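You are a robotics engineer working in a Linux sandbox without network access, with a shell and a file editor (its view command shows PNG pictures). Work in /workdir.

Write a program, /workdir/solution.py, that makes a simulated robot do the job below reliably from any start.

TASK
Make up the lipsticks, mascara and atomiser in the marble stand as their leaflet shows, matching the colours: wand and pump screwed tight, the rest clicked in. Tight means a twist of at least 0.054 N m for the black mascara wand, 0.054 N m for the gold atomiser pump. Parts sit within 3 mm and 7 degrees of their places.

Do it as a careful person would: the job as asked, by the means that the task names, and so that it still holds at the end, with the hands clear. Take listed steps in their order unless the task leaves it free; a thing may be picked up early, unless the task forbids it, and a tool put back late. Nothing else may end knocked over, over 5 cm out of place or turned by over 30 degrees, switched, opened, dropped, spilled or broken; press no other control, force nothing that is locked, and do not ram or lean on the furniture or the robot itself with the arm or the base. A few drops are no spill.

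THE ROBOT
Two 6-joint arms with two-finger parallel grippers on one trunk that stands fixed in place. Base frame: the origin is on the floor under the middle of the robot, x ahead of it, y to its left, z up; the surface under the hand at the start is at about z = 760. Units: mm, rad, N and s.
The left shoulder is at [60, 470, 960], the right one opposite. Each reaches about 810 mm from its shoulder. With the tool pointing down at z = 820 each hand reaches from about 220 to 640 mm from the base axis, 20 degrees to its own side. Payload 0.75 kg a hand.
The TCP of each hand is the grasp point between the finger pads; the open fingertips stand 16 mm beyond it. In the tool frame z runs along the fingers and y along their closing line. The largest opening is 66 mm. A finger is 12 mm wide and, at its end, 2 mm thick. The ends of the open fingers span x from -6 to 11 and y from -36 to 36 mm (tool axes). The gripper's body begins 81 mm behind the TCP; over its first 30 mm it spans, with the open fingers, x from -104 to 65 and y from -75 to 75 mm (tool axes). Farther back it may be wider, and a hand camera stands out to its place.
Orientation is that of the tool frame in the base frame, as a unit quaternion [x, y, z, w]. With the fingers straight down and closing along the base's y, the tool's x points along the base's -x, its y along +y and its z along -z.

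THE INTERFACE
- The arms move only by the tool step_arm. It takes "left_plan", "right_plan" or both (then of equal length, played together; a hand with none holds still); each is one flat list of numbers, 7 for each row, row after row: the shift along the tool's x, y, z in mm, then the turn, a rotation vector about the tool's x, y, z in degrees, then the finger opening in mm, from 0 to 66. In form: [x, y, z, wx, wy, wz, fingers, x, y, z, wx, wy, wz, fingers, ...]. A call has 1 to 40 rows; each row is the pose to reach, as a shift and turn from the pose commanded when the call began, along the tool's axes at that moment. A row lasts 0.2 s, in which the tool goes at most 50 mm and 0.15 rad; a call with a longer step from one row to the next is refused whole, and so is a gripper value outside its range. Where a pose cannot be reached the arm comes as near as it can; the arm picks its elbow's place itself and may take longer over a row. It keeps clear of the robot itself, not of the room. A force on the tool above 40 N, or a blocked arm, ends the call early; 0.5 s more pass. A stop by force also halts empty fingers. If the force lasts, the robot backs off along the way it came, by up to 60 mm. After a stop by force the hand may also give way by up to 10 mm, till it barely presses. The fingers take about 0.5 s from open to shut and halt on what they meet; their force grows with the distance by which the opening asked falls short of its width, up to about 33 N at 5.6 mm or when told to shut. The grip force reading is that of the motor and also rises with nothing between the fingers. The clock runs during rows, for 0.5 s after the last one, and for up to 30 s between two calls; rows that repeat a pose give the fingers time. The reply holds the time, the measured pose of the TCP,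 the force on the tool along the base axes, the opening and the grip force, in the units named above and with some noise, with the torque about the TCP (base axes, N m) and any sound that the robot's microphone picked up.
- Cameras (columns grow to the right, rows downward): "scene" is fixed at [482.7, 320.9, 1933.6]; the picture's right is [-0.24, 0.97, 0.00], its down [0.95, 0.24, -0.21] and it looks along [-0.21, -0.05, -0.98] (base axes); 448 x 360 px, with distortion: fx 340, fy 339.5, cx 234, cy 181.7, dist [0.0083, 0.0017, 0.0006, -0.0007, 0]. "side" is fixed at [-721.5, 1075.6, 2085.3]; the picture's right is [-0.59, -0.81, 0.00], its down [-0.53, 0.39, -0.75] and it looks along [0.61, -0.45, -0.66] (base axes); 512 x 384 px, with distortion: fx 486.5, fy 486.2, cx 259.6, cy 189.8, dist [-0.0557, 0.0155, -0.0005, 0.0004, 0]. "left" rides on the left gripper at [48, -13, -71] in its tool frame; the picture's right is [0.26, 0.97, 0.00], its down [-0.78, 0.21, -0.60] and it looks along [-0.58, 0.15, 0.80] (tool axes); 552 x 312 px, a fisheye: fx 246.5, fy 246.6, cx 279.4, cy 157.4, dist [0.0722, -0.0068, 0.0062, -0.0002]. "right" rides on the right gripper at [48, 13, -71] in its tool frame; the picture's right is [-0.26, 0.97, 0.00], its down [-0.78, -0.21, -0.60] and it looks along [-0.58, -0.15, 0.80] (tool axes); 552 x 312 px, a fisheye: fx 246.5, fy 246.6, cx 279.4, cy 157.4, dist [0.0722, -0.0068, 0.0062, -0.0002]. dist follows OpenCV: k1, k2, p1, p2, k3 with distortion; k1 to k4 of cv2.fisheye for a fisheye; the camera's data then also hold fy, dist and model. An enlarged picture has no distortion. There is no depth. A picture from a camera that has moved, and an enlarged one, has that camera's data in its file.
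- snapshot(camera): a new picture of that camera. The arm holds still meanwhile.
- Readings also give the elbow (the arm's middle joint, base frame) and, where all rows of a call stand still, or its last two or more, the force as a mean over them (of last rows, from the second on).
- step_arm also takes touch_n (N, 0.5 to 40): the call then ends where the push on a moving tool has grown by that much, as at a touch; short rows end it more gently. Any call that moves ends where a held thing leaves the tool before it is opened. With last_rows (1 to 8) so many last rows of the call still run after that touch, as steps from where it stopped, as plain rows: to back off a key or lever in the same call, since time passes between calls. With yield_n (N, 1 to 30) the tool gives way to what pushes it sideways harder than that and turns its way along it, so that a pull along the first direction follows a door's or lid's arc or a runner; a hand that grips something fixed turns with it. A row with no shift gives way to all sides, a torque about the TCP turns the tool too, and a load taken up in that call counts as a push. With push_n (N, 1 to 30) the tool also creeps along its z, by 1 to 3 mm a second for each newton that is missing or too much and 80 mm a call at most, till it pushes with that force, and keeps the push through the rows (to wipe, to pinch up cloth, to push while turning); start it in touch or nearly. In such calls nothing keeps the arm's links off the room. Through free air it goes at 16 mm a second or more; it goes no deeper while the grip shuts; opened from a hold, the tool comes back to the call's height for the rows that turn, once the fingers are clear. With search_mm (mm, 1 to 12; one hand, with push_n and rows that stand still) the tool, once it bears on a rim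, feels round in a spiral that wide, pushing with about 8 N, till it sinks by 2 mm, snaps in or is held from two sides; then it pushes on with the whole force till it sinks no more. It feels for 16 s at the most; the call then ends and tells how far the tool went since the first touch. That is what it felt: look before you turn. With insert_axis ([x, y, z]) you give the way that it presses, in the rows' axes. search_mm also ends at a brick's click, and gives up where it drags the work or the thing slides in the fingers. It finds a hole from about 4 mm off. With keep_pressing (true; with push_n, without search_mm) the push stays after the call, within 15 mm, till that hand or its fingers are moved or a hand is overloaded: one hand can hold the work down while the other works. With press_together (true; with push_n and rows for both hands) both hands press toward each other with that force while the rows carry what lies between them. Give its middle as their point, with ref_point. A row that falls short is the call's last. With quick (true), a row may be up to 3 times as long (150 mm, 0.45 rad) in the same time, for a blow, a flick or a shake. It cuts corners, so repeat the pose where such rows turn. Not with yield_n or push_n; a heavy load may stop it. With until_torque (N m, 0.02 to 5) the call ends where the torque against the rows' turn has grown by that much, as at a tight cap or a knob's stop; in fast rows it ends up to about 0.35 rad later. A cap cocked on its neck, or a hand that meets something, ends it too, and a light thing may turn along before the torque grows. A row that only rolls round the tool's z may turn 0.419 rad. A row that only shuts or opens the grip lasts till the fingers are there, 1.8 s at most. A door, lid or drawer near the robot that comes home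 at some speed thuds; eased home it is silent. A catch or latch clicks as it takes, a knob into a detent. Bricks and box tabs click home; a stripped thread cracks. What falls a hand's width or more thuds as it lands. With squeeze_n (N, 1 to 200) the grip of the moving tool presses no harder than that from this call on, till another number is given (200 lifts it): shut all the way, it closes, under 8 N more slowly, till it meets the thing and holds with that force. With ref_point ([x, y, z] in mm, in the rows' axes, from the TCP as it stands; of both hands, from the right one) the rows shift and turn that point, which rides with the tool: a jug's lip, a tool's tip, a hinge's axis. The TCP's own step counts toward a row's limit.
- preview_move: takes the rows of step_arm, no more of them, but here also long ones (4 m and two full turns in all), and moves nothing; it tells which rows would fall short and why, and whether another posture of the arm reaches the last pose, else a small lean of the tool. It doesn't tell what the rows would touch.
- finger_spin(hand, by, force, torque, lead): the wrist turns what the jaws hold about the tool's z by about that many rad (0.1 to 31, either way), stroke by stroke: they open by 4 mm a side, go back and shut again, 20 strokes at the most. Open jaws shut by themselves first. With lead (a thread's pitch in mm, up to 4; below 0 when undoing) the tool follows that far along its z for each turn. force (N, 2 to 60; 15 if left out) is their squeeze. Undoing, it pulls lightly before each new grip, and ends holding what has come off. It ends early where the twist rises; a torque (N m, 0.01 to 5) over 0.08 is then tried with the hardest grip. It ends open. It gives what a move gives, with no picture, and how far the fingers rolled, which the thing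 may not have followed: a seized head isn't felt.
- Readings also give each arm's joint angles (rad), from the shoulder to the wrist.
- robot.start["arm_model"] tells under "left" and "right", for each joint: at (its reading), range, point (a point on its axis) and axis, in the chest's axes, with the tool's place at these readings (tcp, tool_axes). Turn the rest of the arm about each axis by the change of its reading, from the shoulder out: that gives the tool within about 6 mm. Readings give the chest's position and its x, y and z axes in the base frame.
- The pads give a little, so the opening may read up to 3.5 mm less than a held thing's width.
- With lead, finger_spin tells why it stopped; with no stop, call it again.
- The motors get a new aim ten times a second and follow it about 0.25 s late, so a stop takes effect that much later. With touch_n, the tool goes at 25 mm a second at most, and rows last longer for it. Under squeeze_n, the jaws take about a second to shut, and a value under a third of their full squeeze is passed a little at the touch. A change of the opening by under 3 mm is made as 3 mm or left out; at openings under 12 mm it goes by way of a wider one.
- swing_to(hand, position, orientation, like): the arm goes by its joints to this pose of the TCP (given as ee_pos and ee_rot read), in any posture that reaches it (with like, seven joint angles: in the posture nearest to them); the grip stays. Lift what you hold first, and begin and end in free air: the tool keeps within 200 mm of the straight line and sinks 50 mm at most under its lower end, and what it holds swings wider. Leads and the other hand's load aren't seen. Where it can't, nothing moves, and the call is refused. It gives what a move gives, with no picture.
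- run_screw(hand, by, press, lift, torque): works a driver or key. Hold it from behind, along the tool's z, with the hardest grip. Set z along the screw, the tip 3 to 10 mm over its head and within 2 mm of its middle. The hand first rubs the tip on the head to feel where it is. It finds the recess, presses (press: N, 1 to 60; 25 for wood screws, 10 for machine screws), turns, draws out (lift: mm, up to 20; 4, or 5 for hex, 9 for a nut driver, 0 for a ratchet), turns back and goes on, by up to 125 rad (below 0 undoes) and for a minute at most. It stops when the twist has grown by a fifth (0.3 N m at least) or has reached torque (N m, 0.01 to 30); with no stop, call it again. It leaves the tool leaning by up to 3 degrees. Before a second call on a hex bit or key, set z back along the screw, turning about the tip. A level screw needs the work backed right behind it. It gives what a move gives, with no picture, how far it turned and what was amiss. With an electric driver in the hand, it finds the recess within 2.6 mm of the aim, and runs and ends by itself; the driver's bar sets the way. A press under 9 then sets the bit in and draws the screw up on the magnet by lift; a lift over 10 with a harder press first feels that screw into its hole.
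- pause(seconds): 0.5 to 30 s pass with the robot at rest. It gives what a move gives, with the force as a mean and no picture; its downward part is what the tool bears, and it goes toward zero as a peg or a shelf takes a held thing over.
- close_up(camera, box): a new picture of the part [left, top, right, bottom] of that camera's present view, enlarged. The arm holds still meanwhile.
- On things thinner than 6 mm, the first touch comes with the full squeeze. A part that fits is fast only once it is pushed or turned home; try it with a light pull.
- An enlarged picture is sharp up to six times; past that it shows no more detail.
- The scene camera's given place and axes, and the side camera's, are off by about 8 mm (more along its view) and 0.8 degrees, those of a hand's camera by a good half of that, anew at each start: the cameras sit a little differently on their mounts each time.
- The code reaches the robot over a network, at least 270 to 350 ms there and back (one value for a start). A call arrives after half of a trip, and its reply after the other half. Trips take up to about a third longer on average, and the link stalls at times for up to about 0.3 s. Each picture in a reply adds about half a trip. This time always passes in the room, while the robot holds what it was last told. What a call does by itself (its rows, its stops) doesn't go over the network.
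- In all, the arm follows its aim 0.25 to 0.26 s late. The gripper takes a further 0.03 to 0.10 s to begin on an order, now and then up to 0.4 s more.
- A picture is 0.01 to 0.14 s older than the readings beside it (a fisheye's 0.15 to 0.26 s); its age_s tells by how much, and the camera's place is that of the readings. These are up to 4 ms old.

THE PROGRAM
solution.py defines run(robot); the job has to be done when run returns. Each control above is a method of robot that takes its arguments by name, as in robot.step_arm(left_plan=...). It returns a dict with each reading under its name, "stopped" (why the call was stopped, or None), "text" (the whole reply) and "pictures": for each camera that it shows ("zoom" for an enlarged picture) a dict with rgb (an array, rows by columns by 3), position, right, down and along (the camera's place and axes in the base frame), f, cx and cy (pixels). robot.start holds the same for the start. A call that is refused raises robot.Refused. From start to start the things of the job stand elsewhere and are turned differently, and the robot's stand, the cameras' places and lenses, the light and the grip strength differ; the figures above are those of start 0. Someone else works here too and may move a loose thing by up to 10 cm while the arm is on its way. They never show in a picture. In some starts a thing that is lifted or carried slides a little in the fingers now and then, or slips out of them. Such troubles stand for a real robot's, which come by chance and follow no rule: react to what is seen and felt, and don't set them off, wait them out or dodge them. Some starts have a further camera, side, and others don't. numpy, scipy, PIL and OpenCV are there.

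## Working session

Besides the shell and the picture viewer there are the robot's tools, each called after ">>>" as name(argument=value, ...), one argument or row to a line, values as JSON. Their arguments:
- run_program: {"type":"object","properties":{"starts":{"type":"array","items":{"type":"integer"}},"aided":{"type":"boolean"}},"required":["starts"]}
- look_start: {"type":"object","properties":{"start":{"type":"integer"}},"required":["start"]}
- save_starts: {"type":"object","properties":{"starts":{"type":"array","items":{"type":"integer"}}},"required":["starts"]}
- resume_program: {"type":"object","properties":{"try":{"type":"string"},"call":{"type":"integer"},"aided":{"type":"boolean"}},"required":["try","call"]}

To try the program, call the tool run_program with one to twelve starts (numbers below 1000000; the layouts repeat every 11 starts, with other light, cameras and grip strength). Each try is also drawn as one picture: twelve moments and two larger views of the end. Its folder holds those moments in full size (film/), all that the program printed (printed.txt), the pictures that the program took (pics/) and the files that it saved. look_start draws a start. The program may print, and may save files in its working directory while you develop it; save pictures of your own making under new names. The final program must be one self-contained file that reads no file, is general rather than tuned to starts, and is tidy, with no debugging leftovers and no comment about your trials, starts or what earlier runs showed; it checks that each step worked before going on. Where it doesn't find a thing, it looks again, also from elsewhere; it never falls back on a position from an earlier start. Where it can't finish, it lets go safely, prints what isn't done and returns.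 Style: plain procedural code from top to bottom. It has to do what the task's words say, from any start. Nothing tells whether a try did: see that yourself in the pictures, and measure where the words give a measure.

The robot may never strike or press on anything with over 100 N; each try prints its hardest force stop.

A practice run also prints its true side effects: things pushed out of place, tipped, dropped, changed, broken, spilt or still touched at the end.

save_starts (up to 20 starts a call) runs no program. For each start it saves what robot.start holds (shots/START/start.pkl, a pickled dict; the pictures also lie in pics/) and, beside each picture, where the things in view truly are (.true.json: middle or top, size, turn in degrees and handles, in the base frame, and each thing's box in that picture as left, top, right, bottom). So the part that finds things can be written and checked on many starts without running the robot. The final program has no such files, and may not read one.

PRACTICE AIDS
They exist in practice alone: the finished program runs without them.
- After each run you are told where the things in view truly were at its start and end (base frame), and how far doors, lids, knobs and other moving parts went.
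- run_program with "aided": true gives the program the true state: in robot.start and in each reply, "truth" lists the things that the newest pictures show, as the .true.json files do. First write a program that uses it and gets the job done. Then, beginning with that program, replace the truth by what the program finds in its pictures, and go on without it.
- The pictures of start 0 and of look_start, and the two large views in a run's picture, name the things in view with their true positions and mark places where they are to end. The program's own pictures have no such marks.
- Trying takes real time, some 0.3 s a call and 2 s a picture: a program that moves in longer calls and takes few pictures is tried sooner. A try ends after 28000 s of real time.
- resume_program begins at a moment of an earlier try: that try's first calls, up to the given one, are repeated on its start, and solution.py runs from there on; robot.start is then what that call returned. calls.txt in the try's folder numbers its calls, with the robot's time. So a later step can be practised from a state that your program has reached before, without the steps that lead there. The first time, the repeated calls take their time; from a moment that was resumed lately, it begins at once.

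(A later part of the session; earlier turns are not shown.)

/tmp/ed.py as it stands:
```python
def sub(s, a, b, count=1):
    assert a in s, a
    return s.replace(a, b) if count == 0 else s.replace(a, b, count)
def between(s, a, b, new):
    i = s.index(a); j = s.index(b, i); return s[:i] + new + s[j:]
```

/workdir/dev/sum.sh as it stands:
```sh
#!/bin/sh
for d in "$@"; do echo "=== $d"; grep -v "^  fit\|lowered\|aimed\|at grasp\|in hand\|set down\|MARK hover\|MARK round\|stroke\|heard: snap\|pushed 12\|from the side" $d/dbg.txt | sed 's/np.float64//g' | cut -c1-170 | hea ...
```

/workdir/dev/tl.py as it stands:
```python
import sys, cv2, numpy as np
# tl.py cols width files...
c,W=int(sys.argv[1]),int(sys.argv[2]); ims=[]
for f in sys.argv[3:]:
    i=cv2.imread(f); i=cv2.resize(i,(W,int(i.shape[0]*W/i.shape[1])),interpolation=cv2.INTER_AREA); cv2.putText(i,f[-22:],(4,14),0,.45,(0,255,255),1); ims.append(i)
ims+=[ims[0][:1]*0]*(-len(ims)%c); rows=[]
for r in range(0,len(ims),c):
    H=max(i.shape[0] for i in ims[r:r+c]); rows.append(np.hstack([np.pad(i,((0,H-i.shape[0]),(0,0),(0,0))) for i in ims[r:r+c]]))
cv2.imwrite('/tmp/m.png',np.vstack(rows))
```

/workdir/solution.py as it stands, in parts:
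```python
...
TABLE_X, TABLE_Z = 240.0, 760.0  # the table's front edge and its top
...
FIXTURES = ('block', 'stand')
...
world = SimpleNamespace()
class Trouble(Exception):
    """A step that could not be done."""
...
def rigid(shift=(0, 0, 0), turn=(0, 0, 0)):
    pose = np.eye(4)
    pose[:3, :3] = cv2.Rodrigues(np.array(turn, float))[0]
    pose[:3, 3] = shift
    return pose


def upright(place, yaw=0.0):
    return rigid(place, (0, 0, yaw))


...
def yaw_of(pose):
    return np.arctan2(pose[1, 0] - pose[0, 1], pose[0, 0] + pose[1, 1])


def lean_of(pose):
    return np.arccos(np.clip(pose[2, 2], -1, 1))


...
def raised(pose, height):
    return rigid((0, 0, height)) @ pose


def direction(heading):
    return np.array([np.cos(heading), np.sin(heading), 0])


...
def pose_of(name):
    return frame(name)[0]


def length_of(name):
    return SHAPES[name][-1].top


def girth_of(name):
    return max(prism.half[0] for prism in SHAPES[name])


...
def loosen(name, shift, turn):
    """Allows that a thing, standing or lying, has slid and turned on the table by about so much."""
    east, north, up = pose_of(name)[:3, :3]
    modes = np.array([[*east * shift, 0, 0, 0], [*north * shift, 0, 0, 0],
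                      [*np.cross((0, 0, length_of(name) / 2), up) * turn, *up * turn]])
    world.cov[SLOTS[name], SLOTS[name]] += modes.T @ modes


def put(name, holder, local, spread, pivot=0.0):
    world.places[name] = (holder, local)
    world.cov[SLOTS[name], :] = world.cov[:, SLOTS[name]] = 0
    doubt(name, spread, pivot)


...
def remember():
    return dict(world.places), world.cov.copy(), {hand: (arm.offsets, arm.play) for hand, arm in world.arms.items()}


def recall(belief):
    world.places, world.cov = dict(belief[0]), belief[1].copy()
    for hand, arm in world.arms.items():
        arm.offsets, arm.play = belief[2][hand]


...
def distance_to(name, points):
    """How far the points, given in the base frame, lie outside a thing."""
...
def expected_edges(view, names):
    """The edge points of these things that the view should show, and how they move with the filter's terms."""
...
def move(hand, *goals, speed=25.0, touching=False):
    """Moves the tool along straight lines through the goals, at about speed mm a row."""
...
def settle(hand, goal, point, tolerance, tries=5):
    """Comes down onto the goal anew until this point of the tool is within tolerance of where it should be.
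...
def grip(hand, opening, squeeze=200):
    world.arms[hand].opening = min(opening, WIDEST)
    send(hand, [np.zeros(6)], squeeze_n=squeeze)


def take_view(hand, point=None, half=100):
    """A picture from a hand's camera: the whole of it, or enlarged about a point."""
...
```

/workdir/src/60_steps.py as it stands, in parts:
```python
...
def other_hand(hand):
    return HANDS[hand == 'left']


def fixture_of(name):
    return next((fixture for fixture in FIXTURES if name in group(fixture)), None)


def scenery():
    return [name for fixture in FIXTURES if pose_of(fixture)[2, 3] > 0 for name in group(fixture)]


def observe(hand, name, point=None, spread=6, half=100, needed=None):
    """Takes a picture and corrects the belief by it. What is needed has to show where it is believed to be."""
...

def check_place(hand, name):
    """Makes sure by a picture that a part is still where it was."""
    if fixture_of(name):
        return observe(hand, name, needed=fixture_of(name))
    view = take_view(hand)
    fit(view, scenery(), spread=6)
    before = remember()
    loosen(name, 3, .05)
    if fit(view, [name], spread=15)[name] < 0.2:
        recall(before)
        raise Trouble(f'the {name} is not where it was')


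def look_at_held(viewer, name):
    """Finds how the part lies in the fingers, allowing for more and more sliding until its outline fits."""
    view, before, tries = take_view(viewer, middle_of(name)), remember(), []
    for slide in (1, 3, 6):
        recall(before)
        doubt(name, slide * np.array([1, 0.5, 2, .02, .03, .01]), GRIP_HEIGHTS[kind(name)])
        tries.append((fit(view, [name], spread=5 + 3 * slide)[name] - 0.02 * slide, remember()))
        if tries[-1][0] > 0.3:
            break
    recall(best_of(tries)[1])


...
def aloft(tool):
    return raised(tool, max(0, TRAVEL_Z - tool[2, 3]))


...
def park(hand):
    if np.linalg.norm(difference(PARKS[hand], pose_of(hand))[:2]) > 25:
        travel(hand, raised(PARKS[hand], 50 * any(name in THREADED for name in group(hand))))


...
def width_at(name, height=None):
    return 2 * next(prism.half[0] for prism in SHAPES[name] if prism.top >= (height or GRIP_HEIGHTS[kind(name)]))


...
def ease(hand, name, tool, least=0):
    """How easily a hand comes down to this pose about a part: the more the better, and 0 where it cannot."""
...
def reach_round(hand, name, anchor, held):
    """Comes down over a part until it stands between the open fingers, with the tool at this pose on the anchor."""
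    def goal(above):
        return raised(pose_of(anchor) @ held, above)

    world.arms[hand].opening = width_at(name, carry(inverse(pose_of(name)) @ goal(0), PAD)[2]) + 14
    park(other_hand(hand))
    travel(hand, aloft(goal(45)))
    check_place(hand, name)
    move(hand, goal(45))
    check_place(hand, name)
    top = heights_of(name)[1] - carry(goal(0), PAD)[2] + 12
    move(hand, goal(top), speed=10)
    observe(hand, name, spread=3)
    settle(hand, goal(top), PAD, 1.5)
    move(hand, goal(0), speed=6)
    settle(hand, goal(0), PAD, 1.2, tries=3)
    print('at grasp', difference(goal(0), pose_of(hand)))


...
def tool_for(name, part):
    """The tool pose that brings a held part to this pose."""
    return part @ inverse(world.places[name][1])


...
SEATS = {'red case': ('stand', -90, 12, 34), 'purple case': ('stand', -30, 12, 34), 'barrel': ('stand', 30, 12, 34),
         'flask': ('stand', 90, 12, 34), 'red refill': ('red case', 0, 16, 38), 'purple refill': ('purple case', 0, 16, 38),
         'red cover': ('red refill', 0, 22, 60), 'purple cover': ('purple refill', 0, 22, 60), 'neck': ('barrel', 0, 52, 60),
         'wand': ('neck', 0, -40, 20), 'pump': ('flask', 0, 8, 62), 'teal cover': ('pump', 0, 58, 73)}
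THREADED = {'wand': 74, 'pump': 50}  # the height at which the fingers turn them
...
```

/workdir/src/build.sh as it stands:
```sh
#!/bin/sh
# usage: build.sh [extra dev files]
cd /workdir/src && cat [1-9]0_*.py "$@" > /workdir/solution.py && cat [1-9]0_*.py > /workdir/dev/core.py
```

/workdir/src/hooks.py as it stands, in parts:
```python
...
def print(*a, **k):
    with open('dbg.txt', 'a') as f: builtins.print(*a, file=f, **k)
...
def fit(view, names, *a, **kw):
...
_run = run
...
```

```bash
cd /workdir/runs; grep -v "^  fit\|at grasp\|in hand\|MARK hover\|MARK round\|pushed 12" 034*/dbg.txt | sed 's/np.float64//g' | cut -c1-170 | head -90
```

```text
  candidate block [ 345.56 -192.43  775.59] [0, (0.11)]
  candidate table [299.   9. 770.] [(0.35), (0.35), (0.34), (0.39)]
  candidate table [319. 167. 770.] [(0.7), (0.43), (0.31), (0.43)]
  confirm [[0.67, 0.43], [0.68, 0.57]]
found neck table [323.8  163.5  767.37] [-0.26  0.96 -0.  ] [([328.0, 165.0, 767.0], 90)]
== MARK regrouped call 529
pick up neck left 40.0 0.64
Trouble: the neck is not where it was
== MARK mishap neck call 532
  candidate table [283.  105.  767.4] [(0.16), (0.31), (0.19), (0.38)]
  candidate table [325.  163.  767.4] [(0.7), (0.63), (0.43), (0.48)]
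  confirm [[0.64, 0.54], [0.72, 0.54]]
found neck table [323.4  163.16 767.39] [-0.3   0.95 -0.  ] [([328.0, 165.0, 767.0], 90)]
pick up neck left 90.0 -1.0
set down [ 0.76 -0.08  0.55 -0.    0.    0.  ]
pick up neck right 55.0 -0.82
set down [-0.85 -2.75 -0.85 -0.01  0.   -0.  ]
  aimed neck [-0.12 -0.32 64.48] 1.0
  lowered [-1.72 -0.67 53.65]
   #628 step_arm TEXT ['heard: snap']
  pushed 22 [-1.03  0.41 50.97] ['snap']
seated neck [ 0.03 -0.01 52.01] 1.0 [(0.74)] [([436.0, 150.0, 834.0], 0)]
== MARK done neck call 633
transfer wand left 50.0
  aimed wand [ 0.88 -1.27 22.83] 0.9
  lowered [-0.72  1.14 17.07]
  lowered [0.23 0.82 8.68]
  lowered [-0.19  1.79  0.82]
  lowered [ 0.94  1.33 -6.47]
  lowered [  0.22   2.05 -14.09]
  lowered [ -0.06   1.42 -22.22]
  lowered [ -0.56   0.23 -27.65]
  lowered [  0.59   1.9  -32.94]
   !!! MOVED #674 black mascara barrel [436.0, 150.0, 802.0] -2.0 -> [436.0, 151.0, 814.0] -2.0 2
   !!! MOVED #674 white mascara neck [436.0, 151.0, 834.0] -84.0 -> [435.0, 152.0, 846.0] -84.0 2
   !!! MOVED #675 black mascara barrel [436.0, 151.0, 814.0] -2.0 -> [437.0, 150.0, 807.0] -2.0 1
   !!! MOVED #675 white mascara neck [435.0, 152.0, 846.0] -84.0 -> [437.0, 150.0, 839.0] -84.0 1
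offset [  1.47   1.04 -28.33]
on rim [  1.86  -2.76 -29.3 ]
seated wand [ -0.09   0.25 -32.38] 0.0 [(0.84), (0.7)] [([436.0, 149.0, 835.0], 0)]
  from the side [ -0.09   0.23 -33.48]
  stroke 0 0.063 [ 0.06  0.03  0.06  0.03 -0.02] 30.8 [([436.0, 150.0, 834.0], 0)]
  stroke 1 0.063 [ 0.03  0.04  0.05 -0.   -0.  ] 30.8 [([436.0, 149.0, 833.0], 0)]
  stroke 2 0.063 [ 0.05  0.05  0.02 -0.01  0.04] 30.8 [([436.0, 150.0, 833.0], 0)]
  stroke 3 0.063 [0.02 0.04 0.04 0.02 0.02] 30.8 [([436.0, 149.0, 832.0], 0)]
  stroke 4 0.063 [0.03 0.01 0.1  0.03 0.02] 30.8 [([436.0, 150.0, 831.0], 0)]
  stroke 5 0.063 [-0.    0.04  0.03  0.04 -0.  ] 30.8 [([436.0, 150.0, 830.0], 0)]
  stroke 6 0.063 [0.01 0.05 0.04 0.13 0.17] 30.4 [([436.0, 150.0, 829.0], 0)]
  stroke 7 0.063 [0.05 0.04 0.13 0.17 0.24] 30.8 [([436.0, 150.0, 829.0], 0)]
seated wand [  0.08   0.04 -39.19] 0.0 [(0.58), (0.39)] [([436.0, 150.0, 829.0], 0)]
== MARK done wand call 763
transfer pump right 35.0
  aimed pump [-0.13 -0.28 63.84] 0.5
  lowered [-0.05 -0.7  57.46]
  lowered [ 0.78  0.23 49.44]
  lowered [-0.25 -0.51 40.46]
  lowered [-0.17 -1.01 31.87]
  lowered [ 2.55  1.44 27.68]
  lowered [ 0.18 -0.47 17.91]
  lowered [ 0.54 -0.13 14.18]
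offset [ 0.78 -0.16 20.42]
on rim [ 0.97 -0.04 20.52]
   !!! MOVED #803 teal atomiser flask [435.0, 90.0, 809.0] -2.0 -> [434.0, 90.0, 803.0] -2.0 0
seated pump [-0.77 -0.54 16.04] 1.0 [(0.56), (0.62)] [([434.0, 90.0, 823.0], 0)]
  from the side [-0.51 -0.79 14.15]
  stroke 0 0.088 [-0.02  0.03  0.01  0.01 -0.02] 30.8 [([434.0, 90.0, 822.0], 0)]
  stroke 1 0.088 [ 0.03  0.02  0.02 -0.01  0.01] 30.4 [([434.0, 89.0, 821.0], 0)]
  stroke 2 0.088 [-0.03 -0.01  0.02  0.04 -0.01] 31.2 [([434.0, 90.0, 820.0], 0)]
  stroke 3 0.088 [-0.02  0.   -0.02  0.01  0.01] 31.2 [([434.0, 89.0, 819.0], 0)]
  stroke 4 0.088 [ 0.01 -0.01 -0.01 -0.01  0.05] 30.4 [([434.0, 90.0, 818.0], 0)]
  stroke 5 0.088 [-0.01 -0.03  0.01 -0.02  0.02] 30.8 [([434.0, 90.0, 817.0], 0)]
  stroke 6 0.088 [0.   0.01 0.03 0.13 0.08] 30.8 [([434.0, 90.0, 817.0], 0)]
  stroke 7 0.088 [0.03 0.13 0.08 0.16 0.07] 30.8 [([434.0, 90.0, 817.0], 0)]
seated pump [-0.12 -0.38  8.68] 1.0 [(0.65), (0.57)] [([434.0, 90.0, 817.0], 0)]
== MARK done pump call 891
```

```bash
cd /workdir/runs; grep -n "MARK regrouped" -A6 034_start10/dbg.txt | cut -c1-150; f=$(grep "MARK regrouped" -A6 034_start10/dbg.txt | grep "^  fit" | awk '{printf "034_start10/fits/%03d.jpg ", $2}' | cut -d' ' -f2-3); python3 ../dev/tl.py 2 800 $f; head -5 034_start10/calls.txt; ls -la --time-style=full-iso 034_start10/state_* | awk '{print $7,$9}'
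```

```text
26:== MARK regrouped call 529
27-pick up neck left 40.0 0.64
28-  fit 21 #532 left z1.0 barrel(13) all 0.68 own 0.73 B 0.66 S 0.88 moved [ 0.22  1.74 -0.52] [ 0.21 -0.06 -0.02]
29-  fit 22 #532 left z1.0 neck(1) all 0.00 own 0.00 B -1.00 S -1.00 moved [-0.  0. -0.] [-0.  0.  0.]
30-Trouble: the neck is not where it was
31-== MARK mishap neck call 532
32-  fit 23 #541 right z1.0 pump(4) all 0.89 own 0.86 B 0.91 S -1.00 moved [-0.13  0.08 -0.2 ] [-0.02  0.02  0.03]
1 1.5 s step_arm
2 3.6 s step_arm
3 5.0 s step_arm
4 5.3 s snapshot
5 6.7 s step_arm
23:12:10.457405961 034_start10/state_529.pkl
23:12:29.787788399 034_start10/state_532.pkl
23:20:25.608086928 034_start10/state_623.pkl
23:21:00.131421060 034_start10/state_633.pkl
23:22:24.542890349 034_start10/state_657.pkl
23:24:42.621096319 034_start10/state_693.pkl
23:28:44.219805328 034_start10/state_763.pkl
23:30:06.470745186 034_start10/state_785.pkl
23:32:05.171572201 034_start10/state_820.pkl
23:36:43.779778624 034_start10/state_891.pkl
```

View /tmp/m.png

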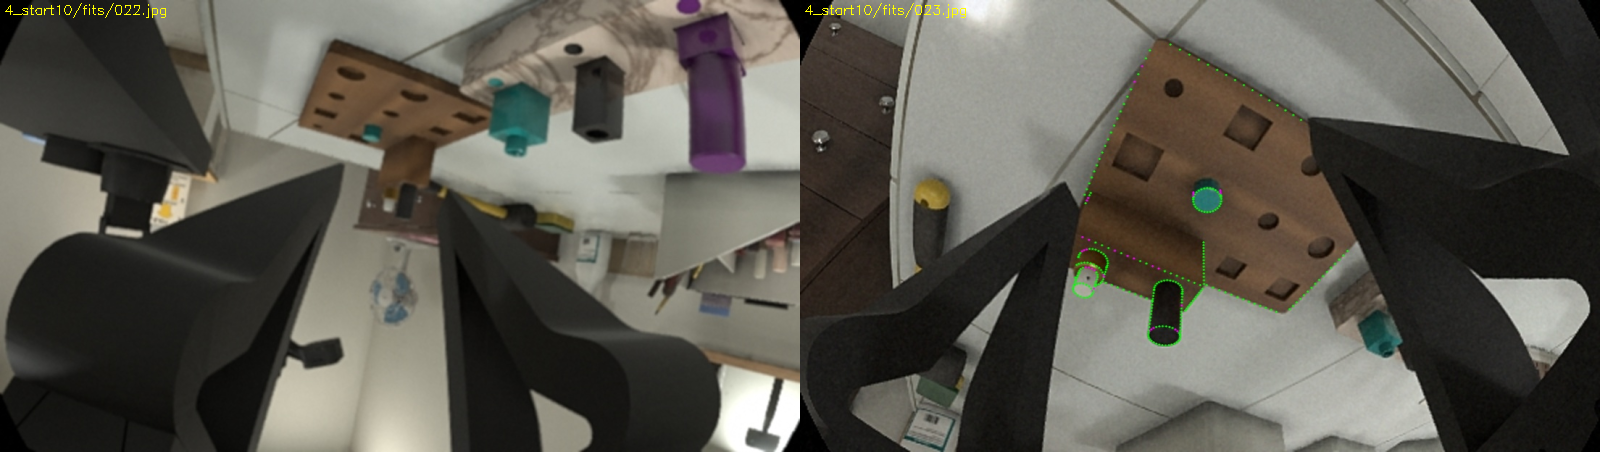

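```bash
cd /workdir/src; cat > /tmp/p5.py <<'E'
exec(open('/tmp/ed.py').read())
s=open('60_steps.py').read()
s=between(s,"def check_place(","def look_at_held(",'''def check_place(hand, name, spread=6):
    """Makes sure by a picture that a part is still where it was, if the camera can see it from here."""
    if fixture_of(name):
        return observe(hand, name, spread=spread, needed=fixture_of(name))
    view = take_view(hand)
    fit(view, scenery(), spread)
    if len(expected_edges(view, [name]).pixels) > 20:
        before = remember()
        loosen(name, spread / 2, .05)
        if fit(view, [name], 2.5 * spread)[name] < 0.2:
            recall(before)
            raise Trouble(f'the {name} is not where it was')


''')
s=sub(s,"    observe(hand, name, spread=3)\n    settle(","    check_place(hand, name, spread=3)\n    settle(")
open('60_steps.py','w').write(s)
E
python3 /tmp/p5.py; cat > x3.py <<'E'
def experiment(robot):
    global set_down, lower, seat_pose
    n=int(os.getcwd().split('start')[-1]); rng=np.random.default_rng(n)
    order=['red case','barrel','flask','red refill','purple cover','neck','teal cover']
    topple={order[n%7],order[(n+3)%7]}; print('TOPPLE',topple)
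    _set_down,_lower,_seat=set_down,lower,seat_pose
    def set_down(hand,name,part):
        if name not in topple or lean_of(part)>.1: return _set_down(hand,name,part)
        topple.remove(name)
        for trial in range(400):
            spot=part[:3,3]+np.r_[rng.uniform(-70,70,2),0]; tilt=np.radians(62)
            pose=rigid(spot,direction(rng.uniform(0,6.3))*tilt)@upright((0,0,0),yaw_of(part)+rng.uniform(-1,1))@rigid((0,0,-length_of(name)/2))
            pose=raised(pose,4+length_of(name)/2*np.cos(tilt)+girth_of(name)*1.2*np.sin(tilt))
            if spot[0]>285 and min(distance_to(f,(spot+(0,0,5))[None]).min() for f in FIXTURES)>25+length_of(name)/2 and ease(hand,name,tool_for(name,pose),2): break
        else: return _set_down(hand,name,part)
        park(other_hand(hand)); move(hand,aloft(pose_of(hand)),aloft(tool_for(name,pose)),tool_for(name,pose))
        put(name,'table',raised(part,-TABLE_Z),np.ones(6)*.01); grip(hand,width_at(name)+22); move(hand,raised(pose_of(hand),60),speed=10); print('TOPPLED',name,spot)
    def lower(hand,name,yaw,look):
        global seat_pose
        if name in THREADED and n%2:
            off=direction(rng.uniform(0,6.3))*2.8
            def seat_pose(nm,h,y=0.0): return rigid(off*(h!=0 and h<SEATS[nm][3]-15))@_seat(nm,h,y)
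        try: _lower(hand,name,yaw,look)
        finally: seat_pose=_seat
    _run(robot)
    builtins.print('not done:', [name for name in SEATS if name not in world.fast])
E
./build.sh hooks.py x3.py; python3 -c "import ast;ast.parse(open('../solution.py').read())"
```

```text
(no output)
```

>>> run_program(
  starts=[22,23,24,25,26,27,28,29,30,31,32],
  aided=true,
)

```text
start 22: the program ran to its end; ended at 1423 s after 831 calls; force stops 0; side effects: none; picture: runs/035_start22/film.png
truly, at the start (base frame, mm): marble stand middle [481.0, 190.0, 777.0], turned -119.0 degrees; red lipstick case middle [383.0, -138.0, 784.0], turned -71.0 degrees; purple lipstick case middle [455.0, 9.0, 784.0], turned -71.0 degrees; black mascara barrel middle [474.0, -46.0, 795.0], turned -71.0 degrees; teal atomiser flask middle [456.0, -174.0, 796.0], turned -71.0 degrees; red lipstick refill middle [419.0, -64.0, 795.0], turned -71.0 degrees; purple lipstick refill middle [364.0, -83.0, 795.0], turned -71.0 degrees; red lipstick cover middle [345.0, -28.0, 786.0], turned -71.0 degrees; purple lipstick cover middle [400.0, -9.0, 786.0], turned -71.0 degrees; white mascara neck middle [401.0, -193.0, 775.0], turned -71.0 degrees; black mascara wand middle [492.0, -100.0, 825.0], turned -71.0 degrees; gold atomiser pump middle [511.0, -155.0, 820.0], turned -71.0 degrees; teal atomiser cover middle [438.0, -119.0, 776.0], turned -71.0 degrees; refill block middle [430.0, -91.0, 794.0], turned -71.0 degrees; eye pencil middle [719.0, 82.0, 835.0], turned -89.0 degrees; slim lipstick cap middle [736.0, 157.0, 828.0], turned 170.0 degrees
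truly, at the end (base frame, mm): marble stand middle [481.0, 190.0, 777.0], turned -119.0 degrees; red lipstick case middle [524.0, 269.0, 791.0], turned -29.0 degrees; purple lipstick case middle [495.0, 217.0, 791.0], turned -29.0 degrees; black mascara barrel middle [467.0, 164.0, 802.0], turned -31.0 degrees; teal atomiser flask middle [438.0, 112.0, 803.0], turned -30.0 degrees; red lipstick refill middle [524.0, 269.0, 818.0], turned -28.0 degrees; purple lipstick refill middle [495.0, 217.0, 818.0], turned -29.0 degrees; red lipstick cover middle [524.0, 269.0, 832.0], turned -28.0 degrees; purple lipstick cover middle [495.0, 217.0, 832.0], turned -29.0 degrees; white mascara neck middle [467.0, 164.0, 834.0], turned -30.0 degrees; black mascara wand middle [467.0, 164.0, 829.0], turned -94.0 degrees; gold atomiser pump middle [438.0, 112.0, 817.0], turned -85.0 degrees; teal atomiser cover middle [438.0, 112.0, 850.0], turned -28.0 degrees; refill block middle [424.0, -96.0, 794.0], turned -70.0 degrees; lipstick cap middle [738.0, 206.0, 806.0], turned 174.0 degrees; lipstick cap middle [737.0, 181.0, 816.0], turned 172.0 degrees
not done: []

start 23: the program ran to its end; ended at 1712 s after 960 calls; force stops 0; side effects: none; picture: runs/035_start23/film.png
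truly, at the start (base frame, mm): marble stand middle [422.0, 167.0, 777.0], turned -68.0 degrees; red lipstick case middle [354.0, -137.0, 784.0], turned -82.0 degrees; purple lipstick case middle [452.0, -5.0, 784.0], turned -82.0 degrees; black mascara barrel middle [460.0, -63.0, 795.0], turned -82.0 degrees; teal atomiser flask middle [419.0, -186.0, 796.0], turned -82.0 degrees; red lipstick refill middle [403.0, -71.0, 795.0], turned -82.0 degrees; purple lipstick refill middle [345.0, -79.0, 795.0], turned -82.0 degrees; red lipstick cover middle [337.0, -22.0, 786.0], turned -82.0 degrees; purple lipstick cover middle [395.0, -14.0, 786.0], turned -82.0 degrees; white mascara neck middle [362.0, -194.0, 775.0], turned -82.0 degrees; black mascara wand middle [468.0, -120.0, 825.0], turned -82.0 degrees; gold atomiser pump middle [477.0, -178.0, 820.0], turned -82.0 degrees; teal atomiser cover middle [411.0, -128.0, 776.0], turned -82.0 degrees; refill block middle [409.0, -100.0, 794.0], turned -82.0 degrees
truly, at the end (base frame, mm): marble stand middle [422.0, 167.0, 777.0], turned -68.0 degrees; red lipstick case middle [388.0, 251.0, 791.0], turned 22.0 degrees; purple lipstick case middle [410.0, 195.0, 791.0], turned 22.0 degrees; black mascara barrel middle [433.0, 139.0, 802.0], turned 21.0 degrees; teal atomiser flask middle [455.0, 83.0, 803.0], turned 112.0 degrees; red lipstick refill middle [388.0, 251.0, 818.0], turned -10.0 degrees; purple lipstick refill middle [410.0, 195.0, 818.0], turned -12.0 degrees; red lipstick cover middle [388.0, 251.0, 832.0], turned 76.0 degrees; purple lipstick cover middle [410.0, 195.0, 832.0], turned -1.0 degrees; white mascara neck middle [433.0, 139.0, 834.0], turned 21.0 degrees; black mascara wand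 middle [433.0, 139.0, 829.0], turned -101.0 degrees; gold atomiser pump middle [455.0, 83.0, 817.0], turned -98.0 degrees; teal atomiser cover middle [455.0, 83.0, 850.0], turned -4.0 degrees; refill block middle [407.0, -103.0, 794.0], turned -81.0 degrees; make-up set leaflet middle [515.0, 574.0, 893.0], turned -91.0 degrees; lipstick cap middle [738.0, 206.0, 806.0], turned 174.0 degrees
not done: []

start 24: the program ran to its end; ended at 1537 s after 900 calls; force stops 0; side effects: none; picture: runs/035_start24/film.png
truly, at the start (base frame, mm): marble stand middle [462.0, 220.0, 777.0], turned -71.0 degrees; red lipstick case middle [368.0, -98.0, 784.0], turned -101.0 degrees; purple lipstick case middle [504.0, -7.0, 784.0], turned -101.0 degrees; black mascara barrel middle [493.0, -64.0, 795.0], turned -101.0 degrees; teal atomiser flask middle [413.0, -166.0, 796.0], turned -101.0 degrees; red lipstick refill middle [436.0, -53.0, 795.0], turned -101.0 degrees; purple lipstick refill middle [379.0, -41.0, 795.0], turned -101.0 degrees; red lipstick cover middle [390.0, 16.0, 786.0], turned -101.0 degrees; purple lipstick cover middle [447.0, 4.0, 786.0], turned -101.0 degrees; white mascara neck middle [357.0, -155.0, 775.0], turned -101.0 degrees; black mascara wand middle [482.0, -121.0, 825.0], turned -101.0 degrees; gold atomiser pump middle [470.0, -178.0, 820.0], turned -101.0 degrees; teal atomiser cover middle [425.0, -110.0, 776.0], turned -101.0 degrees; refill block middle [432.0, -81.0, 794.0], turned -101.0 degrees; eye pencil middle [719.0, 82.0, 835.0], turned -89.0 degrees
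truly, at the end (base frame, mm): marble stand middle [462.0, 220.0, 777.0], turned -71.0 degrees; red lipstick case middle [433.0, 305.0, 791.0], turned 19.0 degrees; purple lipstick case middle [453.0, 248.0, 791.0], turned -71.0 degrees; black mascara barrel middle [471.0, 191.0, 802.0], turned 16.0 degrees; teal atomiser flask middle [491.0, 135.0, 803.0], turned 19.0 degrees; red lipstick refill middle [433.0, 305.0, 818.0], turned -11.0 degrees; purple lipstick refill middle [453.0, 248.0, 818.0], turned -12.0 degrees; red lipstick cover middle [433.0, 305.0, 832.0], turned -6.0 degrees; purple lipstick cover middle [453.0, 248.0, 832.0], turned -46.0 degrees; white mascara neck middle [471.0, 191.0, 834.0], turned -11.0 degrees; black mascara wand middle [471.0, 191.0, 829.0], turned -120.0 degrees; gold atomiser pump middle [491.0, 135.0, 817.0], turned -119.0 degrees; teal atomiser cover middle [491.0, 135.0, 850.0], turned -11.0 degrees; refill block middle [427.0, -84.0, 794.0], turned -101.0 degrees; make-up set leaflet middle [465.0, 659.0, 893.0], turned -100.0 degrees; lipstick cap middle [738.0, 206.0, 806.0], turned 174.0 degrees
not done: []

start 25: the program ran to its end; ended at 1803 s after 1033 calls; force stops 1, the hardest at 40 N; side effects: none; picture: runs/035_start25/film.png
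truly, at the start (base frame, mm): marble stand middle [465.0, 187.0, 777.0], turned -93.0 degrees; red lipstick case middle [366.0, -104.0, 784.0], turned -104.0 degrees; purple lipstick case middle [507.0, -20.0, 784.0], turned -104.0 degrees; black mascara barrel middle [492.0, -77.0, 795.0], turned -104.0 degrees; teal atomiser flask middle [408.0, -175.0, 796.0], turned -104.0 degrees; red lipstick refill middle [436.0, -62.0, 795.0], turned -104.0 degrees; purple lipstick refill middle [380.0, -48.0, 795.0], turned -104.0 degrees; red lipstick cover middle [394.0, 8.0, 786.0], turned -104.0 degrees; purple lipstick cover middle [451.0, -6.0, 786.0], turned -104.0 degrees; white mascara neck middle [351.0, -160.0, 775.0], turned -104.0 degrees; black mascara wand middle [478.0, -133.0, 825.0], turned -104.0 degrees; gold atomiser pump middle [464.0, -189.0, 820.0], turned -104.0 degrees; teal atomiser cover middle [422.0, -119.0, 776.0], turned -104.0 degrees; refill block middle [431.0, -91.0, 794.0], turned -104.0 degrees; eye pencil middle [719.0, 82.0, 835.0], turned -89.0 degrees; slim lipstick cap middle [736.0, 157.0, 828.0], turned 170.0 degrees
truly, at the end (base frame, mm): marble stand middle [430.0, 193.0, 777.0], turned -104.0 degrees; red lipstick case middle [451.0, 281.0, 791.0], turned -14.0 degrees; purple lipstick case middle [437.0, 222.0, 791.0], turned -104.0 degrees; black mascara barrel middle [423.0, 164.0, 802.0], turned -14.0 degrees; teal atomiser flask middle [409.0, 105.0, 803.0], turned -14.0 degrees; red lipstick refill middle [451.0, 281.0, 818.0], turned -47.0 degrees; purple lipstick refill middle [437.0, 222.0, 818.0], turned -46.0 degrees; red lipstick cover middle [451.0, 281.0, 832.0], turned -32.0 degrees; purple lipstick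 cover middle [437.0, 222.0, 832.0], turned -74.0 degrees; white mascara neck middle [423.0, 164.0, 834.0], turned -38.0 degrees; black mascara wand middle [423.0, 164.0, 829.0], turned -112.0 degrees; gold atomiser pump middle [405.0, 112.0, 838.0], turned -121.0 degrees; teal atomiser cover middle [418.0, -119.0, 776.0], turned -104.0 degrees; refill block middle [427.0, -92.0, 794.0], turned -104.0 degrees; make-up set leaflet middle [502.0, 612.0, 893.0], turned -82.0 degrees; lipstick cap middle [738.0, 206.0, 806.0], turned 174.0 degrees
not done: ['pump', 'teal cover']

start 26: the program ran to its end; ended at 1604 s after 907 calls; force stops 1, the hardest at 40 N; side effects: none; picture: runs/035_start26/film.png
truly, at the start (base frame, mm): marble stand middle [458.0, 171.0, 777.0], turned -83.0 degrees; red lipstick case middle [317.0, -118.0, 784.0], turned -94.0 degrees; purple lipstick case middle [441.0, -11.0, 784.0], turned -94.0 degrees; black mascara barrel middle [437.0, -68.0, 795.0], turned -94.0 degrees; teal atomiser flask middle [371.0, -180.0, 796.0], turned -94.0 degrees; red lipstick refill middle [379.0, -64.0, 795.0], turned -94.0 degrees; purple lipstick refill middle [321.0, -60.0, 795.0], turned -94.0 degrees; red lipstick cover middle [325.0, -3.0, 786.0], turned -94.0 degrees; purple lipstick cover middle [383.0, -7.0, 786.0], turned -94.0 degrees; white mascara neck middle [313.0, -176.0, 775.0], turned -94.0 degrees; black mascara wand middle [433.0, -126.0, 825.0], turned -94.0 degrees; gold atomiser pump middle [429.0, -184.0, 820.0], turned -94.0 degrees; teal atomiser cover middle [375.0, -122.0, 776.0], turned -94.0 degrees; refill block middle [379.0, -93.0, 794.0], turned -94.0 degrees
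truly, at the end (base frame, mm): marble stand middle [458.0, 171.0, 777.0], turned -83.0 degrees; red lipstick case middle [447.0, 261.0, 791.0], turned 7.0 degrees; purple lipstick case middle [455.0, 200.0, 791.0], turned -83.0 degrees; black mascara barrel middle [462.0, 141.0, 802.0], turned 5.0 degrees; teal atomiser flask middle [469.0, 82.0, 803.0], turned 6.0 degrees; red lipstick refill middle [447.0, 261.0, 818.0], turned -25.0 degrees; purple lipstick refill middle [455.0, 200.0, 818.0], turned -24.0 degrees; red lipstick cover middle [447.0, 261.0, 832.0], turned -20.0 degrees; purple lipstick cover middle [455.0, 200.0, 832.0], turned -18.0 degrees; white mascara neck middle [462.0, 141.0, 834.0], turned 3.0 degrees; black mascara wand middle [462.0, 141.0, 829.0], turned -95.0 degrees; gold atomiser pump middle [469.0, 82.0, 817.0], turned -107.0 degrees; teal atomiser cover middle [469.0, 82.0, 850.0], turned -22.0 degrees; refill block middle [377.0, -96.0, 794.0], turned -93.0 degrees; make-up set leaflet middle [476.0, 565.0, 893.0], turned -77.0 degrees; lipstick cap middle [738.0, 206.0, 806.0], turned 174.0 degrees
not done: []

start 27: the program ran to its end; ended at 1377 s after 822 calls; force stops 0; side effects: none; picture: runs/035_start27/film.png
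truly, at the start (base frame, mm): marble stand middle [474.0, 163.0, 777.0], turned -112.0 degrees; red lipstick case middle [361.0, -145.0, 784.0], turned -78.0 degrees; purple lipstick case middle [450.0, -7.0, 784.0], turned -78.0 degrees; black mascara barrel middle [463.0, -63.0, 795.0], turned -78.0 degrees; teal atomiser flask middle [430.0, -189.0, 796.0], turned -78.0 degrees; red lipstick refill middle [406.0, -76.0, 795.0], turned -78.0 degrees; purple lipstick refill middle [349.0, -88.0, 795.0], turned -78.0 degrees; red lipstick cover middle [337.0, -31.0, 786.0], turned -78.0 degrees; purple lipstick cover middle [394.0, -19.0, 786.0], turned -78.0 degrees; white mascara neck middle [374.0, -201.0, 775.0], turned -78.0 degrees; black mascara wand middle [475.0, -120.0, 825.0], turned -78.0 degrees; gold atomiser pump middle [487.0, -177.0, 820.0], turned -78.0 degrees; teal atomiser cover middle [418.0, -132.0, 776.0], turned -78.0 degrees; refill block middle [414.0, -104.0, 794.0], turned -78.0 degrees
truly, at the end (base frame, mm): marble stand middle [474.0, 163.0, 777.0], turned -112.0 degrees; red lipstick case middle [508.0, 246.0, 791.0], turned -22.0 degrees; purple lipstick case middle [485.0, 191.0, 791.0], turned -22.0 degrees; black mascara barrel middle [462.0, 135.0, 802.0], turned -26.0 degrees; teal atomiser flask middle [439.0, 80.0, 803.0], turned -23.0 degrees; red lipstick refill middle [508.0, 246.0, 818.0], turned -53.0 degrees; purple lipstick refill middle [485.0, 191.0, 818.0], turned -51.0 degrees; red lipstick cover middle [508.0, 246.0, 832.0], turned -50.0 degrees; purple lipstick cover middle [485.0, 191.0, 832.0], turned -48.0 degrees; white mascara neck middle [462.0, 135.0, 834.0], turned -26.0 degrees; black mascara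 wand middle [462.0, 135.0, 829.0], turned -102.0 degrees; gold atomiser pump middle [439.0, 80.0, 817.0], turned -80.0 degrees; teal atomiser cover middle [439.0, 80.0, 850.0], turned -22.0 degrees; refill block middle [410.0, -105.0, 794.0], turned -77.0 degrees; make-up set leaflet middle [528.0, 571.0, 893.0], turned -85.0 degrees; lipstick cap middle [738.0, 206.0, 806.0], turned 174.0 degrees
not done: []

start 28: the program ran to its end; ended at 1435 s after 834 calls; force stops 0; side effects: none; picture: runs/035_start28/film.png
truly, at the start (base frame, mm): marble stand middle [485.0, 178.0, 777.0], turned -108.0 degrees; red lipstick case middle [342.0, -108.0, 784.0], turned -104.0 degrees; purple lipstick case middle [483.0, -23.0, 784.0], turned -104.0 degrees; black mascara barrel middle [469.0, -79.0, 795.0], turned -104.0 degrees; teal atomiser flask middle [385.0, -178.0, 796.0], turned -104.0 degrees; red lipstick refill middle [413.0, -65.0, 795.0], turned -104.0 degrees; purple lipstick refill middle [356.0, -52.0, 795.0], turned -104.0 degrees; red lipstick cover middle [370.0, 5.0, 786.0], turned -104.0 degrees; purple lipstick cover middle [426.0, -9.0, 786.0], turned -104.0 degrees; white mascara neck middle [329.0, -164.0, 775.0], turned -104.0 degrees; black mascara wand middle [455.0, -136.0, 825.0], turned -104.0 degrees; gold atomiser pump middle [441.0, -192.0, 820.0], turned -104.0 degrees; teal atomiser cover middle [399.0, -122.0, 776.0], turned -104.0 degrees; refill block middle [408.0, -94.0, 794.0], turned -104.0 degrees
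truly, at the end (base frame, mm): marble stand middle [485.0, 178.0, 777.0], turned -108.0 degrees; red lipstick case middle [514.0, 264.0, 791.0], turned -18.0 degrees; purple lipstick case middle [494.0, 207.0, 791.0], turned -106.0 degrees; black mascara barrel middle [475.0, 150.0, 802.0], turned -21.0 degrees; teal atomiser flask middle [457.0, 93.0, 803.0], turned -19.0 degrees; red lipstick refill middle [514.0, 264.0, 818.0], turned -50.0 degrees; purple lipstick refill middle [494.0, 207.0, 818.0], turned -46.0 degrees; red lipstick cover middle [514.0, 264.0, 832.0], turned -41.0 degrees; purple lipstick cover middle [494.0, 207.0, 832.0], turned -45.0 degrees; black mascara wand middle [475.0, 150.0, 829.0], turned -119.0 degrees; gold atomiser pump middle [457.0, 93.0, 817.0], turned -119.0 degrees; teal atomiser cover middle [457.0, 93.0, 850.0], turned -43.0 degrees; refill block middle [404.0, -95.0, 794.0], turned -103.0 degrees; lipstick cap middle [738.0, 206.0, 806.0], turned 174.0 degrees; lipstick cap middle [737.0, 181.0, 816.0], turned 172.0 degrees; slim lipstick cap middle [736.0, 157.0, 828.0], turned 170.0 degrees
not done: []

start 29: the program ran to its end; ended at 1406 s after 822 calls; force stops 0; side effects: none; picture: runs/035_start29/film.png
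truly, at the start (base frame, mm): marble stand middle [475.0, 176.0, 777.0], turned -105.0 degrees; red lipstick case middle [326.0, -118.0, 784.0], turned -85.0 degrees; purple lipstick case middle [430.0, 9.0, 784.0], turned -85.0 degrees; black mascara barrel middle [436.0, -49.0, 795.0], turned -85.0 degrees; teal atomiser flask middle [389.0, -170.0, 796.0], turned -85.0 degrees; red lipstick refill middle [378.0, -55.0, 795.0], turned -85.0 degrees; purple lipstick refill middle [320.0, -60.0, 795.0], turned -85.0 degrees; red lipstick cover middle [315.0, -2.0, 786.0], turned -85.0 degrees; purple lipstick cover middle [372.0, 3.0, 786.0], turned -85.0 degrees; white mascara neck middle [331.0, -176.0, 775.0], turned -85.0 degrees; black mascara wand middle [441.0, -107.0, 825.0], turned -85.0 degrees; gold atomiser pump middle [447.0, -165.0, 820.0], turned -85.0 degrees; teal atomiser cover middle [383.0, -112.0, 776.0], turned -85.0 degrees; refill block middle [383.0, -83.0, 794.0], turned -85.0 degrees; eye pencil middle [719.0, 82.0, 835.0], turned -89.0 degrees
truly, at the end (base frame, mm): marble stand middle [475.0, 176.0, 777.0], turned -105.0 degrees; red lipstick case middle [497.0, 263.0, 791.0], turned -15.0 degrees; purple lipstick case middle [482.0, 205.0, 791.0], turned -105.0 degrees; black mascara barrel middle [467.0, 147.0, 802.0], turned -18.0 degrees; teal atomiser flask middle [452.0, 89.0, 803.0], turned -15.0 degrees; red lipstick refill middle [497.0, 263.0, 818.0], turned -46.0 degrees; purple lipstick refill middle [482.0, 205.0, 818.0], turned -46.0 degrees; red lipstick cover middle [497.0, 263.0, 832.0], turned -41.0 degrees; purple lipstick cover middle [482.0, 205.0, 832.0], turned -38.0 degrees; white mascara neck middle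 [467.0, 147.0, 834.0], turned -18.0 degrees; black mascara wand middle [467.0, 147.0, 829.0], turned -99.0 degrees; gold atomiser pump middle [452.0, 89.0, 817.0], turned -90.0 degrees; teal atomiser cover middle [452.0, 89.0, 850.0], turned -44.0 degrees; refill block middle [378.0, -85.0, 794.0], turned -84.0 degrees; make-up set leaflet middle [453.0, 598.0, 893.0], turned -107.0 degrees; lipstick cap middle [738.0, 206.0, 806.0], turned 174.0 degrees
not done: []

start 30: the program ran to its end; ended at 1696 s after 960 calls; force stops 0; side effects: none; picture: runs/035_start30/film.png
truly, at the start (base frame, mm): marble stand middle [482.0, 173.0, 777.0], turned -66.0 degrees; red lipstick case middle [347.0, -117.0, 784.0], turned -87.0 degrees; purple lipstick case middle [456.0, 5.0, 784.0], turned -87.0 degrees; black mascara barrel middle [460.0, -53.0, 795.0], turned -87.0 degrees; teal atomiser flask middle [408.0, -172.0, 796.0], turned -87.0 degrees; red lipstick refill middle [402.0, -56.0, 795.0], turned -87.0 degrees; purple lipstick refill middle [344.0, -59.0, 795.0], turned -87.0 degrees; red lipstick cover middle [340.0, -1.0, 786.0], turned -87.0 degrees; purple lipstick cover middle [398.0, 2.0, 786.0], turned -87.0 degrees; white mascara neck middle [350.0, -175.0, 775.0], turned -87.0 degrees; black mascara wand middle [463.0, -110.0, 825.0], turned -87.0 degrees; gold atomiser pump middle [466.0, -168.0, 820.0], turned -87.0 degrees; teal atomiser cover middle [405.0, -114.0, 776.0], turned -87.0 degrees; refill block middle [405.0, -85.0, 794.0], turned -87.0 degrees; eye pencil middle [719.0, 82.0, 835.0], turned -89.0 degrees; slim lipstick cap middle [736.0, 157.0, 828.0], turned 170.0 degrees
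truly, at the end (base frame, mm): marble stand middle [482.0, 173.0, 777.0], turned -66.0 degrees; red lipstick case middle [446.0, 256.0, 791.0], turned 24.0 degrees; purple lipstick case middle [469.0, 201.0, 791.0], turned 25.0 degrees; black mascara barrel middle [494.0, 146.0, 802.0], turned 23.0 degrees; teal atomiser flask middle [518.0, 91.0, 803.0], turned -65.0 degrees; red lipstick refill middle [446.0, 256.0, 818.0], turned -6.0 degrees; purple lipstick refill middle [469.0, 201.0, 818.0], turned -5.0 degrees; red lipstick cover middle [446.0, 256.0, 832.0], turned -1.0 degrees; purple lipstick cover middle [469.0, 201.0, 832.0], turned -2.0 degrees; black mascara wand middle [494.0, 146.0, 829.0], turned -109.0 degrees; gold atomiser pump middle [518.0, 91.0, 817.0], turned -107.0 degrees; teal atomiser cover middle [518.0, 91.0, 850.0], turned -33.0 degrees; refill block middle [402.0, -88.0, 794.0], turned -86.0 degrees; make-up set leaflet middle [486.0, 613.0, 893.0], turned -74.0 degrees; lipstick cap middle [738.0, 206.0, 806.0], turned 174.0 degrees; lipstick cap middle [737.0, 181.0, 816.0], turned 172.0 degrees
not done: []

start 31: the program ran to its end; ended at 1403 s after 805 calls; force stops 0; side effects: none; picture: runs/035_start31/film.png
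truly, at the start (base frame, mm): marble stand middle [437.0, 180.0, 777.0], turned -117.0 degrees; red lipstick case middle [372.0, -129.0, 784.0], turned -78.0 degrees; purple lipstick case middle [461.0, 8.0, 784.0], turned -78.0 degrees; black mascara barrel middle [473.0, -48.0, 795.0], turned -78.0 degrees; teal atomiser flask middle [441.0, -174.0, 796.0], turned -78.0 degrees; red lipstick refill middle [417.0, -61.0, 795.0], turned -78.0 degrees; purple lipstick refill middle [360.0, -73.0, 795.0], turned -78.0 degrees; red lipstick cover middle [348.0, -16.0, 786.0], turned -78.0 degrees; purple lipstick cover middle [405.0, -4.0, 786.0], turned -78.0 degrees; white mascara neck middle [384.0, -186.0, 775.0], turned -78.0 degrees; black mascara wand middle [485.0, -105.0, 825.0], turned -78.0 degrees; gold atomiser pump middle [498.0, -162.0, 820.0], turned -78.0 degrees; teal atomiser cover middle [429.0, -117.0, 776.0], turned -78.0 degrees; refill block middle [425.0, -88.0, 794.0], turned -78.0 degrees; eye pencil middle [719.0, 82.0, 835.0], turned -89.0 degrees; slim lipstick cap middle [736.0, 157.0, 828.0], turned 170.0 degrees
truly, at the end (base frame, mm): marble stand middle [437.0, 180.0, 777.0], turned -117.0 degrees; red lipstick case middle [479.0, 260.0, 791.0], turned -26.0 degrees; purple lipstick case middle [451.0, 207.0, 791.0], turned -26.0 degrees; black mascara barrel middle [424.0, 153.0, 802.0], turned -29.0 degrees; teal atomiser flask middle [396.0, 100.0, 803.0], turned -28.0 degrees; red lipstick refill middle [479.0, 260.0, 818.0], turned -57.0 degrees; purple lipstick refill middle [451.0, 207.0, 818.0], turned -57.0 degrees; red lipstick cover middle [479.0, 260.0, 832.0], turned -52.0 degrees; purple lipstick cover middle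 [451.0, 207.0, 832.0], turned -55.0 degrees; white mascara neck middle [424.0, 153.0, 834.0], turned -29.0 degrees; black mascara wand middle [424.0, 153.0, 829.0], turned -105.0 degrees; gold atomiser pump middle [396.0, 100.0, 817.0], turned -72.0 degrees; teal atomiser cover middle [396.0, 100.0, 850.0], turned -86.0 degrees; refill block middle [420.0, -90.0, 794.0], turned -78.0 degrees; make-up set leaflet middle [477.0, 616.0, 893.0], turned -89.0 degrees; lipstick cap middle [738.0, 206.0, 806.0], turned 174.0 degrees
not done: []

start 32: the program ran to its end; ended at 1304 s after 785 calls; force stops 0; side effects: none; picture: runs/035_start32/film.png
truly, at the start (base frame, mm): marble stand middle [437.0, 179.0, 777.0], turned -92.0 degrees; red lipstick case middle [350.0, -129.0, 784.0], turned -89.0 degrees; purple lipstick case middle [463.0, -10.0, 784.0], turned -89.0 degrees; black mascara barrel middle [465.0, -68.0, 795.0], turned -89.0 degrees; teal atomiser flask middle [410.0, -185.0, 796.0], turned -89.0 degrees; red lipstick refill middle [407.0, -69.0, 795.0], turned -89.0 degrees; purple lipstick refill middle [349.0, -71.0, 795.0], turned -89.0 degrees; red lipstick cover middle [347.0, -13.0, 786.0], turned -89.0 degrees; purple lipstick cover middle [405.0, -11.0, 786.0], turned -89.0 degrees; white mascara neck middle [352.0, -187.0, 775.0], turned -89.0 degrees; black mascara wand middle [466.0, -126.0, 825.0], turned -89.0 degrees; gold atomiser pump middle [468.0, -184.0, 820.0], turned -89.0 degrees; teal atomiser cover middle [408.0, -127.0, 776.0], turned -89.0 degrees; refill block middle [409.0, -98.0, 794.0], turned -89.0 degrees; eye pencil middle [719.0, 82.0, 835.0], turned -89.0 degrees
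truly, at the end (base frame, mm): marble stand middle [437.0, 180.0, 777.0], turned -92.0 degrees; red lipstick case middle [441.0, 269.0, 791.0], turned -1.0 degrees; purple lipstick case middle [438.0, 210.0, 791.0], turned -92.0 degrees; black mascara barrel middle [436.0, 150.0, 802.0], turned -5.0 degrees; teal atomiser flask middle [434.0, 90.0, 803.0], turned -3.0 degrees; red lipstick refill middle [441.0, 269.0, 818.0], turned -31.0 degrees; purple lipstick refill middle [438.0, 210.0, 818.0], turned -32.0 degrees; red lipstick cover middle [441.0, 269.0, 832.0], turned -28.0 degrees; purple lipstick cover middle [438.0, 210.0, 832.0], turned -27.0 degrees; white mascara neck middle [436.0, 150.0, 834.0], turned -27.0 degrees; black mascara wand middle [436.0, 150.0, 829.0], turned -89.0 degrees; gold atomiser pump middle [434.0, 90.0, 817.0], turned -98.0 degrees; teal atomiser cover middle [434.0, 90.0, 850.0], turned -32.0 degrees; refill block middle [404.0, -103.0, 794.0], turned -87.0 degrees; make-up set leaflet middle [447.0, 613.0, 893.0], turned -81.0 degrees; lipstick cap middle [738.0, 206.0, 806.0], turned 174.0 degrees
not done: []
```

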